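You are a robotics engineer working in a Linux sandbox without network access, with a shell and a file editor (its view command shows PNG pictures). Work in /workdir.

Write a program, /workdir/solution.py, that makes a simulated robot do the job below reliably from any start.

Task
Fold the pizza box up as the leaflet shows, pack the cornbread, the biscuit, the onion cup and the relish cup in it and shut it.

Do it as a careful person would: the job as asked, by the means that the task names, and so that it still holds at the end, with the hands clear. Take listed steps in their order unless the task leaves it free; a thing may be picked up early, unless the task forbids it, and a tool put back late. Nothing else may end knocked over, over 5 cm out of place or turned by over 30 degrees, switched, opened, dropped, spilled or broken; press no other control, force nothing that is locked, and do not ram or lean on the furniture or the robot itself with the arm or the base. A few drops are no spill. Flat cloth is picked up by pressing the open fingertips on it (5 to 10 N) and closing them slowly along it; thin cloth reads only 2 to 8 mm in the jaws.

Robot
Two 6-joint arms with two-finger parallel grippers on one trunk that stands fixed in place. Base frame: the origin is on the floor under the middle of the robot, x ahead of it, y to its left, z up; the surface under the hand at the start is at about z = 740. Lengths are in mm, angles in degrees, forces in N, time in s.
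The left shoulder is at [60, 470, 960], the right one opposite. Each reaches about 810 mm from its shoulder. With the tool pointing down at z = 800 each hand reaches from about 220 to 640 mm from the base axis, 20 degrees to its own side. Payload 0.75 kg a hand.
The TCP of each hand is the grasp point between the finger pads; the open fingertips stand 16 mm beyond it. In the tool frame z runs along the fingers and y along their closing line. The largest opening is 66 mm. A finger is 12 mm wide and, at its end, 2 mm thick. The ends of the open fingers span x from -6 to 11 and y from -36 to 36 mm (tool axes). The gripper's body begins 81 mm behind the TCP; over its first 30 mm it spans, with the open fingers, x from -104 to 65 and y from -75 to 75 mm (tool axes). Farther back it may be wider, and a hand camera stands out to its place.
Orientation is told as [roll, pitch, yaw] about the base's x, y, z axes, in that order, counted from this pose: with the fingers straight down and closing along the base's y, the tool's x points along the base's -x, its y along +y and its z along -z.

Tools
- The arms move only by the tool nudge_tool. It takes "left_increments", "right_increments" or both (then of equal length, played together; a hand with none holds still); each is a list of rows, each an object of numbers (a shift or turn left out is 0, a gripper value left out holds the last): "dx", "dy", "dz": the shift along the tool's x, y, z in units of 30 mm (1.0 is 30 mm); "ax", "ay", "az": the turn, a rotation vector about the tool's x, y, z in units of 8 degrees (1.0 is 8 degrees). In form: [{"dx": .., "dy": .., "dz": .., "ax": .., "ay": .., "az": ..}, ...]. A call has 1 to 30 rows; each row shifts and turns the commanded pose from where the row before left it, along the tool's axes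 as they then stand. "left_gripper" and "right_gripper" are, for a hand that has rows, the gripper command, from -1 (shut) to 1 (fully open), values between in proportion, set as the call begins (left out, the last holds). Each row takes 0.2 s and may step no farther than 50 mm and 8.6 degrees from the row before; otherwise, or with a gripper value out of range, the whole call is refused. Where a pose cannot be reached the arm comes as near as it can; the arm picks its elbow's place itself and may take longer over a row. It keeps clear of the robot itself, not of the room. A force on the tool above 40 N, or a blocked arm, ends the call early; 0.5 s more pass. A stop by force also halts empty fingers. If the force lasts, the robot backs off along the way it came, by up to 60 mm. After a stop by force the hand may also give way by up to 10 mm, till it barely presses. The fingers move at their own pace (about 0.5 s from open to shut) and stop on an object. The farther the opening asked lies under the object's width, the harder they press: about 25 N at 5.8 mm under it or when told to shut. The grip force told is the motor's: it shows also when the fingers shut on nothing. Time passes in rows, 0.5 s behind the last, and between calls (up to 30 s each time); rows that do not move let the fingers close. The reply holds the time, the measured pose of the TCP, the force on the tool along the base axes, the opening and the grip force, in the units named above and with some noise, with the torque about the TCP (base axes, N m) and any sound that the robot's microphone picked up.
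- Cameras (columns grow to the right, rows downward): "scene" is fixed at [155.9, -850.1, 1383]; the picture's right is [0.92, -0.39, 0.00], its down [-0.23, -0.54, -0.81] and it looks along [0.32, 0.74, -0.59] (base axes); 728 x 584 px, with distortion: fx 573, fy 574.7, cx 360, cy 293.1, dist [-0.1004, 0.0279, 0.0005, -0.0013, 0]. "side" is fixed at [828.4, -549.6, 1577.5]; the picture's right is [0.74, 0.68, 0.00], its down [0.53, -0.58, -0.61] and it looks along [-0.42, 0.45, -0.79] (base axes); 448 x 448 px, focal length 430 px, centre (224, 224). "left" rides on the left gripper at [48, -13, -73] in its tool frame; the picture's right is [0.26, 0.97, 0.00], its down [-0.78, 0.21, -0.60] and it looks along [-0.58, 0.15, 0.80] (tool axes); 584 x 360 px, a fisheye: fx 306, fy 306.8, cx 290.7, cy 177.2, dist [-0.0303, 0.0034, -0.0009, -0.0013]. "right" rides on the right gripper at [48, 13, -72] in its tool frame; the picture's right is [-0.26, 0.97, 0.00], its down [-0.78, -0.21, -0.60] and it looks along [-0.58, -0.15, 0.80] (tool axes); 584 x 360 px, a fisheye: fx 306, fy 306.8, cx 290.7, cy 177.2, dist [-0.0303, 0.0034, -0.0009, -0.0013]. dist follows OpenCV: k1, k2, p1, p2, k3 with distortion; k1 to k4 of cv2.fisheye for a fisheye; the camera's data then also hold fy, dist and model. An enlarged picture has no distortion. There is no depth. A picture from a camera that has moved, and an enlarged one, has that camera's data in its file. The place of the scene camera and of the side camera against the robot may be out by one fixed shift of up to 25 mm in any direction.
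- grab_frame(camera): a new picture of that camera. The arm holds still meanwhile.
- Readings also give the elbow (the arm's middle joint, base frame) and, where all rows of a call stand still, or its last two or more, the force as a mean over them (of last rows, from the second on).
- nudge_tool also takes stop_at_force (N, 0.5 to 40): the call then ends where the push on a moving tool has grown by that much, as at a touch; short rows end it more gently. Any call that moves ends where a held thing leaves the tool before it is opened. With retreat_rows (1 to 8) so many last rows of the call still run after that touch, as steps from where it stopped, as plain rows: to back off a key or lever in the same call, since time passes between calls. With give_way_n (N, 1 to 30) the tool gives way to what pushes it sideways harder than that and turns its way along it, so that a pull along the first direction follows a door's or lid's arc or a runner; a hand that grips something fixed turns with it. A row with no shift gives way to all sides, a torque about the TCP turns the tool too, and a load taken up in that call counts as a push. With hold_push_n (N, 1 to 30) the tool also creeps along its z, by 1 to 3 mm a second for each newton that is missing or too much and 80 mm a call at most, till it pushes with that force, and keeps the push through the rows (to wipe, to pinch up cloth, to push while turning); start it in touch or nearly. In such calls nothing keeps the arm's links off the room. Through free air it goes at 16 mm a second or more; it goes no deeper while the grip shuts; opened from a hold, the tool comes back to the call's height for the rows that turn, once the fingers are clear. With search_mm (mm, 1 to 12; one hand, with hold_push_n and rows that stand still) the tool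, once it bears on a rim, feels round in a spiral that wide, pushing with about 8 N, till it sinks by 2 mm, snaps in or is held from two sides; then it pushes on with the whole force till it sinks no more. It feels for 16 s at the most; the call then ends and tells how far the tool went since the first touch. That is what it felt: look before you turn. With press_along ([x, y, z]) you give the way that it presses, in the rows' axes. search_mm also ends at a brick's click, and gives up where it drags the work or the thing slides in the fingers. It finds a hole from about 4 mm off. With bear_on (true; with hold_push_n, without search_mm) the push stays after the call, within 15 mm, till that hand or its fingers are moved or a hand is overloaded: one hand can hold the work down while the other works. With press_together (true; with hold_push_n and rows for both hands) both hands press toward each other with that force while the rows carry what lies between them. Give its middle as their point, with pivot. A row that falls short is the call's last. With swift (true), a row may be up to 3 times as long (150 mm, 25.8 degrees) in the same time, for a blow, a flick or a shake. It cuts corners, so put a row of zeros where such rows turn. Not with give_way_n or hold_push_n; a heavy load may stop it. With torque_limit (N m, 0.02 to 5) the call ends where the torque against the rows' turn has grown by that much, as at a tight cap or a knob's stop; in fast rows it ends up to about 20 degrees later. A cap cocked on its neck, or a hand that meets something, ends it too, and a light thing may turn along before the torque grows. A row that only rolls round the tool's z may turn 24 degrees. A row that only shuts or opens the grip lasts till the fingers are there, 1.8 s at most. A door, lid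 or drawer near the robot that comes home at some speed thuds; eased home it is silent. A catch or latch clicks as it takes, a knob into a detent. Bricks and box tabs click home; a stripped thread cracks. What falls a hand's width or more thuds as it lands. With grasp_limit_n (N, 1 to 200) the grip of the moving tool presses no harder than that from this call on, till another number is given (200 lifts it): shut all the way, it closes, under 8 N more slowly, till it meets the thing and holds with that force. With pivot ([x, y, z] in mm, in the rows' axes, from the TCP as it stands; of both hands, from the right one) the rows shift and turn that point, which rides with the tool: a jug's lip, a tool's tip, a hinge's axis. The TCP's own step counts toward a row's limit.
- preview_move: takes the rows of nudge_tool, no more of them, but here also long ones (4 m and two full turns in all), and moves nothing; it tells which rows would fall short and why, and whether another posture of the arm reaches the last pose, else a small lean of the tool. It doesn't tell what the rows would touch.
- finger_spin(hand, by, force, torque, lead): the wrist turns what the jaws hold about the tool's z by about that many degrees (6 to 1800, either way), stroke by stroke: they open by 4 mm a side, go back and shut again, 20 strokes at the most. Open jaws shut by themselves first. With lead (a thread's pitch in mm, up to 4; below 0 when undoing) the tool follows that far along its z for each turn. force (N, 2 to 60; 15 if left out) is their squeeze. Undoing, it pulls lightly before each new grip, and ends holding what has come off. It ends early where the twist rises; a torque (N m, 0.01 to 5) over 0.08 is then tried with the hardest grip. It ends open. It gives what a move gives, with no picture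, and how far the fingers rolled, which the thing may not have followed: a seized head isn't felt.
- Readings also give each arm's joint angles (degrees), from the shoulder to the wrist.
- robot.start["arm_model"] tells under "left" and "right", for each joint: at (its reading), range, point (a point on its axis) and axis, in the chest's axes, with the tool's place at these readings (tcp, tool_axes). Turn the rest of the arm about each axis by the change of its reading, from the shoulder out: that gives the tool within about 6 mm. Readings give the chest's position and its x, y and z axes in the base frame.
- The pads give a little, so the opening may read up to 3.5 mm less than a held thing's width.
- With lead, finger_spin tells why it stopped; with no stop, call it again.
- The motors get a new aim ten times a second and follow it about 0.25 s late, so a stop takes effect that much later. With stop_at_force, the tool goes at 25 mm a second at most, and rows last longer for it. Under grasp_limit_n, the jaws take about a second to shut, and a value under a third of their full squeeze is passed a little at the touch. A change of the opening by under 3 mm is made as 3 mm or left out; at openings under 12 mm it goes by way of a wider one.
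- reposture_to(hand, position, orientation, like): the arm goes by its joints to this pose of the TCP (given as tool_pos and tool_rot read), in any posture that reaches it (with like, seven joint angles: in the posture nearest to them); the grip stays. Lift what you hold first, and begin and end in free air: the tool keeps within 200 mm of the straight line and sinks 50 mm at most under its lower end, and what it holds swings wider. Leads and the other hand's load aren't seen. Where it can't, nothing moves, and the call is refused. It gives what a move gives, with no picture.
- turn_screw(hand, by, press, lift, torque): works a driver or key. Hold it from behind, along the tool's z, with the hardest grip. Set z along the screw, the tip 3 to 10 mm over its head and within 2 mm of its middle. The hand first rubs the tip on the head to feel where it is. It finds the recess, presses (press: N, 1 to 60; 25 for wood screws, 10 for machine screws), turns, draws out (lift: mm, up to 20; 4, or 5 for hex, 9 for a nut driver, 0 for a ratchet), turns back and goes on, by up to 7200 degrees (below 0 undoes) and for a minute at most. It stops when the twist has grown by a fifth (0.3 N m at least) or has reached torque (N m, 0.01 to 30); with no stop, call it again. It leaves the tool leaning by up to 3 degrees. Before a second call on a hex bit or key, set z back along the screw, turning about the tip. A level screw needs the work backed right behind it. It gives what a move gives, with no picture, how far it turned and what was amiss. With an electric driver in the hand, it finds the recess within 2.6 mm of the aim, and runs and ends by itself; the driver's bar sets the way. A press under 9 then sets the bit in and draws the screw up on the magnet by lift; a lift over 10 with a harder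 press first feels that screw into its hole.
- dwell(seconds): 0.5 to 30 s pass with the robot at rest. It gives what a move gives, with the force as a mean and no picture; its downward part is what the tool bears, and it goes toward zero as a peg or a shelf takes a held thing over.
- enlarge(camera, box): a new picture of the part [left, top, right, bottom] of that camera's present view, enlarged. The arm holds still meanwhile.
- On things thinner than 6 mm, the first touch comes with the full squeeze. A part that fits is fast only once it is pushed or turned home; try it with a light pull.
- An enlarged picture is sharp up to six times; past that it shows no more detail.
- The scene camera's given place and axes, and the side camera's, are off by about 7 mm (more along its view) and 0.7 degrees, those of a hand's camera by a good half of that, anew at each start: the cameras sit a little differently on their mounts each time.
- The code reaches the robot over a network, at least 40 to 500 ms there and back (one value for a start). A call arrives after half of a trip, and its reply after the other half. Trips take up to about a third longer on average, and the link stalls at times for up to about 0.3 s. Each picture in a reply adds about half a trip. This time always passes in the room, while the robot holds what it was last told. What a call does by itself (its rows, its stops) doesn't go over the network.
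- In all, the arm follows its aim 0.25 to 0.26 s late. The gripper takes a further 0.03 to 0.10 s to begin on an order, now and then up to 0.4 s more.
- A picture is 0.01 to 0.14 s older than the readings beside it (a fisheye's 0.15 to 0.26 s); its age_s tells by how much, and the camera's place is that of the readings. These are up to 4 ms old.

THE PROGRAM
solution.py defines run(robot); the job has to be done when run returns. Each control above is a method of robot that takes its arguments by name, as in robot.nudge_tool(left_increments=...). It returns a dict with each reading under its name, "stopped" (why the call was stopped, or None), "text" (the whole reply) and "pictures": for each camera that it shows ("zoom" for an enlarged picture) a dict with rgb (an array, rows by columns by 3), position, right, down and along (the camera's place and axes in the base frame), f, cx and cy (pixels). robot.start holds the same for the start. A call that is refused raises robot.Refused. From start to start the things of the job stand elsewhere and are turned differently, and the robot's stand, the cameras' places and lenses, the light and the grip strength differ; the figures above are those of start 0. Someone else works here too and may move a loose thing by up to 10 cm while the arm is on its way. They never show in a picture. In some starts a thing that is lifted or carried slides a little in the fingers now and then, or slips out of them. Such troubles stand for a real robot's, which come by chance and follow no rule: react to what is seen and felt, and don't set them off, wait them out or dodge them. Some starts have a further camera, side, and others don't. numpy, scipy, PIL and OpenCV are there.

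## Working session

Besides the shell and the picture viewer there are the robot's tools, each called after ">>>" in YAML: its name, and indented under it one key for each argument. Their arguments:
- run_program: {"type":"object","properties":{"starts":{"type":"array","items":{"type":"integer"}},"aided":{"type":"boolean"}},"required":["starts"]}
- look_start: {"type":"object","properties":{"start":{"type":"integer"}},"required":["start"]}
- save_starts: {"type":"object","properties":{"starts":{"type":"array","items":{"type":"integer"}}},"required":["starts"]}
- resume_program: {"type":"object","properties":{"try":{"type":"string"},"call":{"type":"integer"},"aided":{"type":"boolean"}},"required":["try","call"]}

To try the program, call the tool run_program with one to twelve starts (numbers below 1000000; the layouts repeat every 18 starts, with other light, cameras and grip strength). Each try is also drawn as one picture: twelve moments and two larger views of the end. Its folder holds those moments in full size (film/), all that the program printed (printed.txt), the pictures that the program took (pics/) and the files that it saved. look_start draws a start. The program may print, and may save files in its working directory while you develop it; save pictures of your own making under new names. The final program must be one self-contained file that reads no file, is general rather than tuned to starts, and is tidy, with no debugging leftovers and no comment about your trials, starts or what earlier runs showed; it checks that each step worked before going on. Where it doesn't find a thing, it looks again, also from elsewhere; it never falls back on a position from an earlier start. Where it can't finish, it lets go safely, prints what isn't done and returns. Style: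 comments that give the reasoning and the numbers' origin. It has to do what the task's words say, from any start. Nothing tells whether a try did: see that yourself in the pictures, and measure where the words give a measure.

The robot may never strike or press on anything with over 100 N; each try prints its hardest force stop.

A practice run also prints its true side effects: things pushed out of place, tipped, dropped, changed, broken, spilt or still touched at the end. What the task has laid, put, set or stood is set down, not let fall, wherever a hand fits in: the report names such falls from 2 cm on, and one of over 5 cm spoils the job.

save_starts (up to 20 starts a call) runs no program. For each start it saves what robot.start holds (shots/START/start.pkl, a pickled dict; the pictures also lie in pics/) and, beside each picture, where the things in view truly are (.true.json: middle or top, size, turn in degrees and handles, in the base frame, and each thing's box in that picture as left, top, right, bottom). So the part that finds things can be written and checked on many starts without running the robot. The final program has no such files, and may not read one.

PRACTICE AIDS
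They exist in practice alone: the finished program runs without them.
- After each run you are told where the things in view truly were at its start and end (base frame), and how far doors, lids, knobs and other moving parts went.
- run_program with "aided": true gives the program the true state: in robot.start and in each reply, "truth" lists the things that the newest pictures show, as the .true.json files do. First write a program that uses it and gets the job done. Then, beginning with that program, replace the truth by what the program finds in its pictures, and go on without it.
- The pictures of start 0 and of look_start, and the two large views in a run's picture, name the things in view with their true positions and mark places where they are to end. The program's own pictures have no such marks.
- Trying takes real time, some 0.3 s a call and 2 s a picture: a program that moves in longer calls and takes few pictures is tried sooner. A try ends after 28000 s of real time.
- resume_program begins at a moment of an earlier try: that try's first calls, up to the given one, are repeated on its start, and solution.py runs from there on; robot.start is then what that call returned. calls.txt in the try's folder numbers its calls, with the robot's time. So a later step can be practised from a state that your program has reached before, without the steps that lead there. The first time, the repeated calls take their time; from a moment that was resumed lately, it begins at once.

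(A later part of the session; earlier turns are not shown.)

```bash
cd /workdir && wc -l src/* dev/*.py && ls runs | tail -20
```

```text
    73 src/a_base.py
   283 src/b_arm.py
   408 src/c_vision.py
   106 src/e_bench.py
   288 src/f_fold.py
   172 src/g_lid.py
    78 src/j_job.py
    13 dev/body.py
     6 dev/build.py
    66 dev/cal.py
    23 dev/cal2.py
    10 dev/calls.py
    15 dev/cam.py
    42 dev/dry.py
    54 dev/dry2.py
    19 dev/e1.py
    18 dev/e10.py
    33 dev/e11.py
    24 dev/e12.py
    18 dev/e13.py
    31 dev/e2.py
    18 dev/e3.py
    15 dev/e4.py
    34 dev/e5.py
    25 dev/e6.py
    15 dev/e7.py
    22 dev/e8.py
    10 dev/e9.py
     5 dev/last.py
   335 dev/lib0.py
    13 dev/mk.py
    40 dev/off.py
     8 dev/sub.py
    21 dev/tile.py
    58 dev/wrap.py
  2399 total
053_start0
053_start11
053_start12
053_start17
053_start4
053_start7
054_start11
054_start17
054_start4
055_start12
056_start12
057_start0
057_start12
057_start4
058_start1
058_start11
058_start12
058_start15
058_start4
058_start7
```

```bash
cd /workdir && cat src/a_base.py src/b_arm.py
```

```text
"""Fold the pizza box as the leaflet shows, pack the four foods in it and shut it.

Lengths are in mm, angles in degrees (joint angles in radians), forces in N.

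The readings put the fingertips up to a centimetre from where they are, and the
card is 3 mm thick.  So the flat blank first serves as a calibration target for
both arms and all cameras.  After that a hinged model of the box is fitted to
fresh pictures before each step, to aim it, and after it, to check it.
"""
from collections import namedtuple
from functools import partial

import cv2
import numpy as np
from scipy.spatial.transform import Rotation


# ---------------------------------------------------------------- geometry

def vec(*values):
    return np.array(values, float)


X, Y, UP = np.eye(3)
ZERO = np.zeros(3)


def cos(degrees):
    return np.cos(np.radians(degrees))


def sin(degrees):
    return np.sin(np.radians(degrees))


def norm(v):
    return np.linalg.norm(v, axis=-1)


def unit(v):
    return v / np.maximum(norm(v), 1e-9)[..., None]


def dot(a, b):
    return (a * b).sum(-1)


def turn(axis, degrees=1.0):
    """Rotation matrix for a turn by length(axis) * degrees about the axis."""
    return cv2.Rodrigues(np.radians(degrees) * np.asarray(axis, float))[0]


def turn_between(a, b):
    """Rotation vector, in the axes a, that takes the axes a to the axes b."""
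    return Rotation.from_matrix(a.T @ b).as_rotvec(degrees=True)


def tool_axes(pointing, closing):
    """Axes of a hand whose fingers point and close along the given ways."""
    z = unit(pointing)
    y = unit(closing - z * (closing @ z))
    return np.stack([np.cross(y, z), y, z], 1)


def steps(first, last, count):
    """Even steps that leave out the first value and end on the last."""
    return np.linspace(first, last, count + 1)[1:]


class StepFailed(Exception):
    """A step did not come out as it should."""


# -------------------------------------------------------------------- arms

# Shoulders, link lengths and joint ranges are those of robot.start["arm_model"],
# with the upper arm counted as the straight line from shoulder to elbow.
SHOULDER = {"left": vec(60, 470, 960), "right": vec(60, -470, 960)}
UPPER_ARM, FOREARM, HAND = 305.9, 300.0, 199.7
# The ranges, less a margin for calibration and load, and clear of the straight
# elbow and the straight wrist.
JOINT_LOW = np.radians([-170, -60, 22, -168, 12, -168])
JOINT_HIGH = np.radians([170, 77, 160, 168, 121, 168])

# Each joint's stiffness (N m / rad), its sag under the arm's own weight
# (rad / N m) and the lag that friction leaves (rad): commands against readings.
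STIFFNESS = vec(150, 265, 227, 20, 45, 10)
SAG = np.radians([0, 0.12, 0.17, 0.5, 0.5, 0])
FRICTION_LAG = np.radians([0.19, 0.65, 0.57, 0.22, 0.18, 0.37])

OPEN = 66
TIP = vec(2, 0, 16)  # midway between the fingertips, in tool axes

# Rail, motor, camera housing and wrist as blocks (x, y, z ranges in tool axes).
HAND_BLOCKS = [((-20, 20), (-75, 75), (-102, -72)), ((-28, 66), (-30, 30), (-140, -76)),
               ((-108, -25), (-22, 22), (-140, -94)), ((-30, 30), (-35, 35), (-225, -140))]
HAND_CORNERS = np.array([[(x, y, z) for x in xs for y in ys for z in zs]
                         for xs, ys, zs in HAND_BLOCKS], float)
# The robot keeps its hands off its platform: out of these x below these z (preview_move).
PLATFORM = (187, 843), (167, 900)

# Put the hand's `spot` (tool axes) on `point` and have it push there with `force`.
Aim = namedtuple("Aim", "point axes spot force", defaults=(TIP, ZERO))


def links(hand, q):
    """Axis of each joint, a point on each axis, and the tool's axes."""
    axes, place = np.eye(3), SHOULDER[hand]
    ways, places = [], []
    for way, angle, length in zip((UP, Y, Y, UP, Y, UP), q, (0, UPPER_ARM, FOREARM, 0, 0, 0)):
        ways.append(axes @ way)
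        places.append(place)
        axes = axes @ turn(way, np.degrees(angle))
        place = place + axes[:, 2] * length
    return np.array(ways), np.array(places), axes


def forward(hand, q):
    _, places, axes = links(hand, q)
    return places[5] + axes[:, 2] * HAND, axes


def inverse(hand, tcp, axes):
    wrist = tcp - axes[:, 2] * HAND - SHOULDER[hand]
    elbow = np.arccos(np.clip((wrist @ wrist - UPPER_ARM ** 2 - FOREARM ** 2)
                              / (2 * UPPER_ARM * FOREARM), -1, 1))
    waist = np.arctan2(wrist[1], wrist[0])
    shoulder = (np.arctan2(norm(wrist[:2]), wrist[2])
                - np.arctan2(FOREARM * np.sin(elbow), UPPER_ARM + FOREARM * np.cos(elbow)))
    m = (turn(UP, np.degrees(waist)) @ turn(Y, np.degrees(shoulder + elbow))).T @ axes
    return vec(waist, shoulder, elbow, np.arctan2(m[1, 2], m[0, 2]),
               np.arccos(np.clip(m[2, 2], -1, 1)), np.arctan2(m[2, 1], -m[2, 0]))


def own_weight(hand, q):
    """Torque of the arm's weight on each joint (N m); each link weighs about 0.8 kg."""
    ways, places, axes = links(hand, q)
    torque = np.zeros(6)
    for joints, mass, middle in ((2, 0.8, places[1:3].mean(0)), (3, 0.75, places[2:4].mean(0)),
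                                 (6, 0.8, places[5] + axes @ vec(-6, 0, 100))):
        torque[:joints] += mass * 9.81e-3 * dot(ways, np.cross(UP, middle - places))[:joints]
    return torque


def finger(axes, way, opening=OPEN, back=0):
    """Spot on the pad of the finger that lies toward `way`, `back` behind its tip.

    The pads stand 5.5 degrees (a slope of 0.096) apart from the tool's axis."""
    return TIP + vec(0, np.sign(axes[:, 1] @ way) * (opening / 2 + 0.096 * back), -back)


class Arm:
    """One arm, moved by true poses: misreading, sag and friction are made up for."""

    def __init__(self, rig, name):
        self.rig, self.name = rig, name
        self.misreading = np.zeros(12)  # each joint's offset, then its flex per N m
        self.lead = np.zeros(6)
        q = self.read_joints()
        self.sent = forward(name, q - SAG * own_weight(name, q))
        self.rest_here()

    def read_pose(self):
        turned = Rotation.from_euler("xyz", self.rig.reply[self.name + "_tool_rot"], degrees=True)
        return (vec(*self.rig.reply[self.name + "_tool_pos"]),
                turned.as_matrix() @ np.diag([-1.0, 1, -1]))

    def read_joints(self):
        return inverse(self.name, *self.read_pose())

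    def joint_error(self, q, misreading=None):
        offset, flex = np.split(self.misreading if misreading is None else misreading, 2)
        return np.radians(offset + flex * own_weight(self.name, q))

    def joints(self):
        q = self.read_joints()
        return q + self.joint_error(q)

    def where(self, spot=TIP):
        tcp, axes = forward(self.name, self.joints())
        return tcp + axes @ spot

    @property
    def opening(self):
        return self.rig.reply[self.name + "_opening"]

    def rest_here(self):
        self.aim = Aim(self.where(), forward(self.name, self.joints())[1])

    def recover_command(self):
        """In free air the readings show what the robot holds as its command, which a
        stop may have changed."""
        q = self.read_joints()
        sent = forward(self.name, q - SAG * own_weight(self.name, q) + self.lead)
        if norm(sent[0] - self.sent[0]) > 9 or norm(turn_between(sent[1], self.sent[1])) > 2.5:
            self.sent = sent

    def joints_for(self, aim):
        return inverse(self.name, aim.point - aim.axes @ aim.spot, aim.axes)

    def reaches(self, aim):
        q = self.joints_for(aim)
        return np.all((q > JOINT_LOW) & (q < JOINT_HIGH))

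    def clears_platform(self, aim):
        q = self.joints_for(aim)
        tcp, axes = forward(self.name, q - self.joint_error(q) - SAG * own_weight(self.name, q))
        x, _, z = (tcp + HAND_CORNERS @ axes.T).T
        return not any(np.any((x < front) & (z < top)) for front, top in PLATFORM)

    def lean(self, aim, about, wish=0):
        """The aim, tilted about an axis by as near to `wish` as the arm can reach."""
        for angle in sorted(range(-56, 57), key=lambda a: abs(a - wish)):
            tilted = aim._replace(axes=turn(about, angle) @ aim.axes)
            if self.reaches(tilted):
                return tilted
        raise StepFailed(f"the {self.name} hand cannot reach {aim.point.round()}")

    def radial(self, point, tilt):
        """Tool axes tilted straight away from the shoulder, as reaches farthest."""
        out = unit((point - SHOULDER[self.name]) * [1, 1, 0])
        return tool_axes(out * sin(tilt) - UP * cos(tilt), np.cross(UP, out))

    def hulls(self):
        """Corner points of convex pieces that cover the arm, the fingers first."""
        _, places, axes = links(self.name, self.joints())
        gap = self.opening / 2
        pieces = [[(2 + a * half, side * (gap + y), 16 - back) for a in (-1, 1)
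                   for back, half, ys in ((-2, 7, (-2, 4)), (70, 30, (4, 34))) for y in ys]
                  for side in (-1, 1)]
        pieces += list(HAND_CORNERS)
        pieces = [places[5] + (np.array(piece) + UP * HAND) @ axes.T for piece in pieces]
        ball = np.vstack([np.eye(3), -np.eye(3)]) * 70
        return pieces + [np.vstack([a + ball, b + ball]) for a, b in (
            (places[1] - UP * 120, places[1]), places[1:3], places[2:4])]

    def command_for(self, aim):
        """The pose to command so that the soft joints come to rest on the aim."""
        q = self.joints_for(aim)
        self.lead = np.clip(self.lead + 4 * (q - self.joints_for(self.aim)),
                            -FRICTION_LAG, FRICTION_LAG)
        self.aim = aim
        ways, places, _ = links(self.name, q)
        push = np.cross(ways, aim.point - places) @ aim.force / 1000 / STIFFNESS
        return forward(self.name, q - self.joint_error(q) - SAG * own_weight(self.name, q)
                       + self.lead + push)

    def row_to(self, aim):
        """The next row; what it has beyond a row's limits is left to the rows after it."""
        (tcp, axes), (goal, goal_axes) = self.sent, self.command_for(aim)
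        shift, spin = axes.T @ (goal - tcp), turn_between(axes, goal_axes)
        share = 1 / max(1, norm(shift) / 49, norm(spin) / 8.5)
        self.sent = tcp + axes @ shift * share, axes @ turn(spin, share)
        values = np.r_[shift / 30, spin / 8] * share
        return dict(zip(("dx", "dy", "dz", "ax", "ay", "az"), values.tolist()))

    def path(self, aims, step=25):
        """Straight lines through the aims, cut into rows of `step` mm, 7 degrees, 5 N."""
        rows, last = [], self.aim
        for aim in aims:
            start = last.point + last.axes @ (aim.spot - last.spot)
            spin = turn_between(last.axes, aim.axes)
            count = int(np.ceil(max(1, norm(aim.point - start) / step, norm(spin) / 7,
                                    norm(aim.force - last.force) / 5)))
            rows += [Aim(start + (aim.point - start) * k, last.axes @ turn(spin, k), aim.spot,
                         last.force + (aim.force - last.force) * k) for k in steps(0, 1, count)]
            last = aim
        return rows

    def swing(self, aim):
        """Rows for a long way through free air: by the joints, so that none passes its
        range, but never dipping under the straight line."""
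        q0, q1 = self.joints_for(self.aim), self.joints_for(aim)
        z0 = (self.aim.point + self.aim.axes @ (aim.spot - self.aim.spot))[2]
        aims = []
        for k in steps(0, 1, 1 + int(np.degrees(np.abs(q1 - q0).max()) / 12)):
            tcp, axes = forward(self.name, q0 + (q1 - q0) * k)
            point = tcp + axes @ aim.spot
            point[2] = max(point[2], z0 + (aim.point[2] - z0) * k)
            aims.append(Aim(point, axes, aim.spot))
        return self.path(aims, 35)

    def move(self, *aims, step=25, jaws=None, **options):
        self.rig.play({self: self.path(aims, step)}, {self: jaws}, **options)

    def travel(self, aim, jaws=None):
        self.rig.play({self: self.swing(aim)}, {self: jaws})

    def shift(self, by, step=25, jaws=None):
        self.move(self.aim._replace(point=self.aim.point + by), step=step, jaws=jaws)

    def lift(self, height, jaws=None):
        self.move(raised(self.aim, 0), raised(self.aim, height), jaws=jaws)

    def press(self, force):
        self.move(self.aim._replace(force=force))

    def close_onto_finger(self, aim=None):
        """Shut the jaws while the finger that is aimed keeps its place."""
        aim = aim or self.aim
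        for opening in (44, 22, 0):
            self.move(aim._replace(spot=aim.spot * (1, opening / OPEN, 1)), step=4, jaws=opening)

    def jaws(self, opening, rows=3, **options):
        self.rig.play({self: [self.aim] * rows}, {self: opening}, **options)


def raised(aim, height):
    return aim._replace(point=aim.point + UP * height, force=ZERO)


class Rig:
    """The robot: both arms, the latest reply, and what has been heard."""

    def __init__(self, robot):
        self.robot, self.reply = robot, robot.start
        self.fixed_cameras = [c for c in ("scene", "side") if c in robot.start["pictures"]]
        self.clicks = 0
        self.arms = {name: Arm(self, name) for name in SHOULDER}

    def call(self, control, **arguments):
        # A picture comes without readings, so the last ones are kept.
        self.reply = {**self.reply, **getattr(self.robot, control)(**arguments)}
        self.clicks += sum(line.count("click") for line in self.reply["text"].split("\n")
                           if line.startswith("heard"))

    def wait(self, seconds):
        self.call("dwell", seconds=seconds)

    def play(self, paths, jaws=None, **options):
        """Run rows for one arm or both together; the shorter path holds its end."""
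        count, done = max(map(len, paths.values())), 0
        while done < count:
            rows = range(done, min(count, done + 30))
            arguments = {arm.name + "_increments": [arm.row_to(path[min(k, len(path) - 1)])
                                                    for k in rows] for arm, path in paths.items()}
            for arm, opening in (jaws or {}).items():
                if opening is not None:
                    arguments[arm.name + "_gripper"] = float(np.clip(opening / OPEN, 0, 1) * 2 - 1)
            self.call("nudge_tool", **arguments, **options)
            stopped = self.reply["stopped"]
            if not stopped and "out of reach" not in self.reply["text"]:
                done = rows.stop
                continue
            for arm in self.arms.values():  # a stop makes the measured pose the commanded one
                arm.sent = arm.read_pose()
            if not stopped or "left the tool" not in stopped:
                for arm in self.arms.values():
                    arm.rest_here()
                raise StepFailed(stopped or "a pose was out of reach")
            # This stop also comes when a pinched panel merely bears on one pad alone.
            # Go on, with both hands' pushes renewed; the steps check their grip themselves.
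            done += int(stopped.split("row ")[1].split()[0]) - 1 if "row " in stopped else 0
            paths = {arm: paths.get(arm, [arm.aim]) for arm in self.arms.values()}
```

```bash
cd /workdir && cat src/g_lid.py src/j_job.py src/e_bench.py
```

```text
def on_lid(x, back, lid, radius, off):
    """Point `off` the lid's outer face, for the angles of back wall and lid."""
    links = (WALL, back), (radius, back + lid), (MID + off, back + lid - 90)
    return vec(x, -HALF_LENGTH, MID) + sum(size * vec(0, -cos(a), sin(a)) for size, a in links)


class Lid(Tray):
    """Folds the lid and shuts it."""

    def clamped(self, pitch=0):
        """The left hand's grip on the front wall, with the box tipped up on its front edge."""
        tilt, pivot = turn(X, -pitch), (HALF_LENGTH + MID) * Y
        return self.box.aim(pivot + tilt @ (vec(-25, 93, 22) - pivot), tilt @ turn(Y, -8) @ DOWN)

    def clamp(self):
        self.left.travel(self.box.aim((-35, 93, 85), turn(Y, -10) @ DOWN), 50)
        self.left.move(self.clamped(), step=10)
        self.left.jaws(0)
        self.check_grip(self.left, "the front wall", layers=2)

    def bend_lid_flaps(self):
        """Tip the box up, so that the lid stands free, and bend its flaps in the air."""
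        left, right, laid = self.left, self.right, self.box
        self.clamp()
        arc = [self.clamped(pitch) for pitch in np.linspace(-1, 36, 13)]
        try:
            left.move(*arc[1:])
            left.press(-UP * 10)
            # The box lags 3 degrees behind the hand, and the lid sags 3 more.
            self.box = Box(laid.values)
            self.box.values[3], self.box["back wall"] = -33, laid["back wall"] - 5
            self.box.origin[:] += laid.at(0, 98, 0) - self.box.at(0, 98, 0)
            right.travel(right.lean(laid.aim((-150, -280, 380), DOWN), X))
            self.look(hands=["right"], lifted=True)
            for name in LID_FLAPS:
                if laid[name] < 60:
                    laid[name] = self.bend_lid_flap(name)
            right.travel(laid.aim((0, -420, 330), ACROSS["right"]), OPEN)
        finally:
            self.box = laid
            left.move(*(aim._replace(force=-UP * 3) for aim in arc[::-1]))

    def bend_lid_flap(self, name):
        """Pinch a flap and swing it about its crease; gives the angle that it will keep."""
        right, panel = self.right, PANELS[PANEL_INDEX[name]]
        lid_axes, lid_shift = (part[PANEL_INDEX["lid"]] for part in self.box.placed())
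        s = panel.outward[0]
        # A wing is taken slantwise from the lid's end, so that the hand passes the other.
        hinge, aside, radius, slant, most = (
            (vec(s * WING_HINGE, -291, MID), -Y, 26, 27 - 4 * s, 128) if s else
            (panel.hinge + UP * MID, X, 22, 90, 135))

        def at(angle, flip, back=0, over=0):
            way = panel.outward * cos(angle) + UP * sin(angle)
            face = UP * cos(angle) - panel.outward * sin(angle)
            behind = way * sin(slant) + aside * cos(slant)
            return Aim(lid_shift + lid_axes @ (hinge + way * radius + behind * back + UP * over),
                       lid_axes @ tool_axes(-behind, flip * face))

        flip = min((1, -1), key=lambda f: max(abs(right.joints_for(at(a, f))[5])
                                              for a in range(0, most, 10)))
        first = self.box[name]
        right.travel(at(first, flip, 55, 50), OPEN)
        right.move(at(first, flip, 55))
        right.move(at(first, flip), step=10)
        right.jaws(0)
        try:
            self.check_grip(right, "the " + name)
            right.move(*(at(a, flip) for a in steps(first, most, 25)))
            self.rig.wait(SETTING_TIME)
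            first = KEPT * most
            right.move(*(at(a, flip) for a in steps(most, first, 9)))
        finally:
            right.jaws(40)
            right.move(at(first, flip, 90, 50))
        return first

    def overbend_wing(self, s):
        """A wing only finds its way into the box if it keeps 90 degrees.  One fingertip
        holds the lid down while the other finger folds the wing almost flat onto it."""
        right, name = self.right, SIDE_NAME[s] + " wing"

        def at(opening, tilt, push):
            return self.box.aim((s * (WING_HINGE - 42), -250, CARD + 2),
                                turn(Y, -s * tilt) @ turn(X, -12) @ ACROSS["right"],
                                finger(ACROSS["right"], -s * X, opening), -UP * push)

        def run(stages):
            for start, end in zip(stages, stages[1:]):
                self.rig.play({right: [at(end[0], *rest) for _, *rest in steps(start, end, 4)]},
                              {right: end[0]})

        stages = [(OPEN, 0, 9), (OPEN, 10, 9), (58, 22, 9), (50, 34, 9), (42, 44, 9),
                  (34, 48, 10), (26, 48, 11), (20, 48, 12), (15, 48, 13)]
        self.clamp()
        self.left.press(-UP * 8)
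        right.travel(raised(at(*stages[0]), 85), OPEN)
        right.move(raised(at(*stages[0]), 6), step=10)
        right.move(at(OPEN, 0, 0), at(*stages[0]), step=2)
        run(stages)
        self.rig.wait(SETTING_TIME)
        run(stages[::-2])
        self.left.press(ZERO)
        self.left.jaws(50)
        self.box[name] = 93

    def behind_lid(self, back, lid, slope, radius):
        """The right fingertips on the lid's outer face, pointing `slope` under the level."""
        point = on_lid(32, back, lid, radius, 5 * abs(cos(back + lid - slope)))
        return self.box.aim(point, turn(X, 90 - slope) @ ACROSS["right"])

    def push_lid(self, *stages):
        for start, end in zip(stages, stages[1:]):
            self.right.move(*(self.behind_lid(*stage) for stage in steps(start, end, 9)))

    def leave_lid(self, stage):
        """Where the right hand waits, clear of the lid, in line with this stage."""
        aim = self.behind_lid(*stage)
        return aim._replace(point=aim.point - aim.axes[:, 2] * (235 - stage[3]))

    def slide_box(self, x, y):
        self.clamp()
        self.box.values[[0, 1, 5]] = x, y, 0
        self.left.move(self.clamped(), step=8)
        self.left.jaws(50)

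    def crease_back(self):
        """Break in the two creases of the back wall while the empty box can be clamped.
        The lid then stays up far enough for the right hand to get behind it."""
        left, right, under = self.left, self.right, (21, 0, 13, 125)
        self.clamp()
        arc = [self.clamped(pitch)._replace(force=-UP * 10) for pitch in np.linspace(0, 24, 9)]
        right.travel(raised(self.leave_lid(under), 45), OPEN)
        right.move(self.leave_lid(under))
        left.move(*arc)
        right.move(self.behind_lid(*under))
        left.move(*arc[::-1])
        self.push_lid(under, (48, 0, 13, 125), (85, 7, 40, 125), (91, 28, 50, 125))
        self.rig.wait(SETTING_TIME)
        self.push_lid((91, 28, 50, 125), (85, 7, 40, 125), (48, 0, 13, 150), (28, 0, 13, 165))
        right.move(self.leave_lid((28, 0, 13, 165)))
        left.press(ZERO)
        left.jaws(50)
        self.box["back wall"], self.box["lid"] = 40, 12

    def shut_lid(self):
        """The right hand swings the lid over; the left keeps the box from sliding away
        and then shoehorns the lid's flap in behind the front wall."""
        left, right, box = self.left, self.right, self.box

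        def fingers(x, y, z):
            return box.aim((x, y, z), turn(X, -35) @ ACROSS["left"], vec(-3, 0, 16))

        under = min(28, box["back wall"] - 8), 0, 13, 165
        left.travel(fingers(-10, 120, 80), OPEN)
        left.move(fingers(-10, 108, 45), step=10)
        left.move(fingers(-10, 98, 45), step=3)
        right.travel(self.leave_lid(under), OPEN)
        right.move(self.behind_lid(*under))
        self.push_lid(under, (48, 0, 13, 160), (85, 7, 40, 145), (91, 28, 50, 135),
                      (90, 45, 55, 130), (90, 70, 60, 125))
        left.move(fingers(-32, 104, 45), fingers(-32, 104, 66), step=6)
        left.move(fingers(-32, 81, 66), step=4)
        self.rig.play({right: [self.behind_lid(90, lid, 60, 125) for lid in steps(70, 82, 12)],
                       left: [fingers(-32, y, 66) for y in np.interp(range(12), (6, 11), (81, 87))]})
        left.move(fingers(-32, 160, 90))
        self.push_lid((90, 82, 60, 125), (90, 90, 60, 125))
        right.press(-UP * 10)
        self.rig.wait(SETTING_TIME + 1)
        box["back wall"], box["lid"], box["lid flap"] = 90, 91, 88


# ------------------------------------------------------------------ the job

Step = namedtuple("Step", "name act is_done creases", defaults=((),))
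TRIES = 3


class Job(Lid):
    def bent(self, least, *creases):
        return all(self.box[crease] > least for crease in creases)

    def fold(self, name, act, least, *creases):
        return Step(name, act, partial(self.bent, least, *creases), creases)

    def shift(self, name, act, x, y, slack):
        return Step(name, partial(act, x, y), lambda: np.all(
            np.abs(self.box.values[[0, 1, 5]] - (x, y, 0)) < slack))

    def place_and_roll(self):
        # Both arms reach the blank at x = 402; it has to overhang the board by 6 mm or more.
        x = min(402, self.edge_x(-140) + HALF_WIDTH + WALL - 12)
        self.do(self.shift("slide the blank to the edge", self.slide_blank, x, -205, (5, 15, 4)))
        self.roll()

    def plan(self):
        sides = [SIDE_NAME[s] + " side" for s in (FAR, NEAR)]
        into_reach = partial(self.shift, "slide the box into reach", self.slide_blank, 388, -205)
        yield Step("find the blank", self.calibrate, lambda: self.board_edge is not None)
        yield self.fold("start the sides", self.place_and_roll, 10, *sides)
        yield Step("lay the lid flat", self.flatten_back, lambda: self.box["back wall"] < 3)
        for s, side in zip((FAR, NEAR), sides):
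            yield into_reach((22 if s == FAR else 13, 15, 5))
            yield self.fold("raise the " + side, partial(self.raise_side, s), 70, side)
        for e, s in ((BACK, NEAR), (BACK, FAR), (FRONT, NEAR), (FRONT, FAR)):
            ear = f"{SIDE_NAME[s]} {END_NAME[e]} ear"
            if e == BACK and s == NEAR:
                yield into_reach((13, 15, 5))
            yield self.fold("fold in the " + ear, partial(self.fold_ear, s, e), 72, ear)
        yield Step("crease the front wall", self.crease_front,
                   lambda: self.box["wall top"] + self.box["inner wall"] > 35,
                   ("front wall", "inner wall"))
        yield Step("roll the inner wall into its slots", self.roll_inner_wall,
                   lambda: self.rig.clicks > 0 and self.bent(84, "front wall"),
                   ("front wall", "inner wall"))
        yield self.fold("bend up the lid's flaps", self.bend_lid_flaps, 60, *LID_FLAPS)
        for s in (FAR, NEAR):
            wing = SIDE_NAME[s] + " wing"
            yield self.fold("set the " + wing + " upright", partial(self.overbend_wing, s), 84, wing)
        yield self.shift("slide the box to the food", self.slide_box,
                         max(380, self.edge_x(-60) + 60), -58, (10, 10, 4))
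        yield self.fold("crease the back wall", self.crease_back, 25, "back wall")
        yield Step("shut the lid", self.shut_lid,
                   lambda: self.box["back wall"] + self.box["lid"] > 177 and self.bent(70, *LID_FLAPS),
                   ("back wall", "lid", *LID_FLAPS))

    def let_go(self):
        for arm in (self.right, self.left):
            if arm.opening < 40:
                arm.press(ZERO)
                arm.jaws(45)

    def do(self, step):
        """Act, stand back and look, till the step is seen to be done."""
        for _ in range(TRIES):
            if step.is_done():
                return
            try:
                step.act()
            except StepFailed as trouble:
                print(f"Trouble ({step.name}): {trouble}")
                self.let_go()
            if self.board_edge is not None:
                self.stand_back(self.right)
                self.stand_back(self.left)
                self.look(*step.creases)
        if not step.is_done():
            raise StepFailed(f"could not {step.name}")


# ------------------------------------------------------------ keeping track

DOWN = tool_axes(-UP, Y)
# Fingers closing along x, with the camera's housing turned away from the shoulder.
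ACROSS = {"right": tool_axes(-UP, -X), "left": tool_axes(-UP, X)}

# The middle of what both arms reach on the board.
WORK_MIDDLE = vec(425, -110, 752)
# Where each hand looks at the blank from: its tip's place from that middle, its turn
# about the vertical and its tilts about y and x.  They span the postures of the work.
CALIBRATION_POSES = {
    "right": [(-60, -330, 170, 80, 0, 10), (0, -380, 150, 90, 0, 35), (40, -260, 140, 90, 35, 0),
              (50, -120, 150, 140, 0, 0), (-80, -180, 80, 110, -10, 0),
              (-110, -60, 140, 90, -40, 0), (-110, -250, 130, 90, -40, 0),
              (-130, -200, 150, 10, 0, 0), (-120, -20, 160, -20, 0, 5)],
    "left": [(-90, 260, 130, 0, 0, -45), (-140, 170, 150, -10, 0, -10),
             (-60, 200, 90, -50, 0, -10), (-20, 150, 150, -60, -10, -17),
             (-130, 170, 130, -90, -25, -15), (40, 230, 150, -130, 0, -10),
             (0, 300, 130, -90, 0, -35), (-60, 260, 170, -80, 0, -10)]}


def doubts(place=0, height=0, pitch=0, yaw=0, creases=0):
    """Standard deviations for the box's values."""
    return Box(np.r_[place, place, height, pitch, pitch / 3, yaw, [creases] * (Box.SIZE - 6)])


class Bench:
    """The two arms, and what is known of the box between them."""

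    def __init__(self, robot):
        self.rig = Rig(robot)
        self.left, self.right = self.rig.arms["left"], self.rig.arms["right"]
        self.eyes = Eyes(self.rig)
        self.box = Box(np.r_[WORK_MIDDLE, np.zeros(Box.SIZE - 3)])
        self.board_edge = None

    def match(self, views, box):
        met, seen = self.eyes.agreement(views, box)
        return met.sum() / (seen.sum() + 1)

    def calibrate(self):
        """Find the blank and, on it, the errors of both arms and all cameras."""
        self.eyes, views = Eyes(self.rig), []
        for arm in (self.right, self.left):
            self.stand_back(arm, 400)
        for arm in (self.left, self.right):
            for *place, spin, about_y, about_x in CALIBRATION_POSES[arm.name]:
                aim = Aim(WORK_MIDDLE + place, turn(Y, about_y) @ turn(UP, spin) @ DOWN)
                arm.travel(arm.lean(aim, X, about_x))
                self.rig.wait(0.5)
                views.append(self.eyes.view(arm.name))
            self.eyes.find_fingertips([view for view in views if view.arm is arm])
            self.stand_back(arm, 400)
        for view in views:
            view.settle(view.corrected(self.eyes.errors[view.camera], np.zeros(6)))
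        views += [self.eyes.view(camera) for camera in self.rig.fixed_cameras]
        box, _ = self.eyes.search(views[::-2], self.box, 220, 20, 20)
        for view in views:  # uncalibrated, each picture puts the blank somewhere else
            view.jitter[:3] = box.origin - self.eyes.search([view], box, 70, 0, 10)[0].origin
        box, _ = self.eyes.fit(views, box, doubts(30, 3, yaw=5).values,
                               (15, 15, 8, 4, 2, 1.5), calibrate=True)
        # If the blank was moved meanwhile, no one calibration explains all pictures.
        astray = [view for view in views if norm(view.jitter[:3]) > 2.5]
        if len(astray) > 1 or self.match(views, box) < 0.75:
            raise StepFailed("the pictures of the blank do not agree")
        for arm in (self.left, self.right):
            arm.misreading = self.eyes.errors[arm.name][6:]
            arm.rest_here()
        self.box, self.board_edge = box, self.eyes.find_board_edge(views, box)

    def stand_back(self, arm, distance=None):
        """Lift the hand out of the work, to where its camera overlooks the box."""
        side = np.sign(SHOULDER[arm.name][1])
        if distance is None:
            lid_begun = max(self.box[name] for name in LID_FLAPS) > 20
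            distance = 400 if arm is self.right and lid_begun else 240
        _, y, z = self.box.origin
        if arm.aim.point[2] < z + 110:
            arm.lift(z + 110 - arm.aim.point[2])
        aim = Aim(vec(370, y + side * distance, z + 240), ACROSS[arm.name])
        arm.travel(arm.lean(aim, X, -10 * side), OPEN)
        arm.recover_command()

    def look(self, *creases, hands=("left", "right"), lifted=False):
        """Bring the model up to date.  The named creases may stand at any angle."""
        doubt = doubts(3, 3, 3, 2, 0.2) if lifted else doubts(8, 0, 0, 3, 0.2)
        for crease in (*creases, "back wall"):
            doubt[crease] = 4
        self.rig.wait(0.5)  # a picture is up to 0.26 s older than the readings beside it
        views = [self.eyes.view(camera) for camera in (*self.rig.fixed_cameras, *hands)]
        fits = []
        for reach, yaw_reach, pitch in ((20, 4, 4), (128, 24, 8)):
            box, _ = self.eyes.search(views, self.box, reach, yaw_reach, pitch)
            box, _ = self.eyes.fit(views, box, doubt.values, (8, 4))
            for crease in creases:
                box = self.eyes.scan(views, box, crease)
            box, _ = self.eyes.fit(views, box, doubt.values, (4, 2.5, 1.5))
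            fits.append((self.match(views, box), box))
            if fits[-1][0] > 0.65:
                break
        match, box = max(fits, key=lambda fit: fit[0])
        if match < 0.45:
            raise StepFailed("the box is not to be made out")
        self.box = box
```

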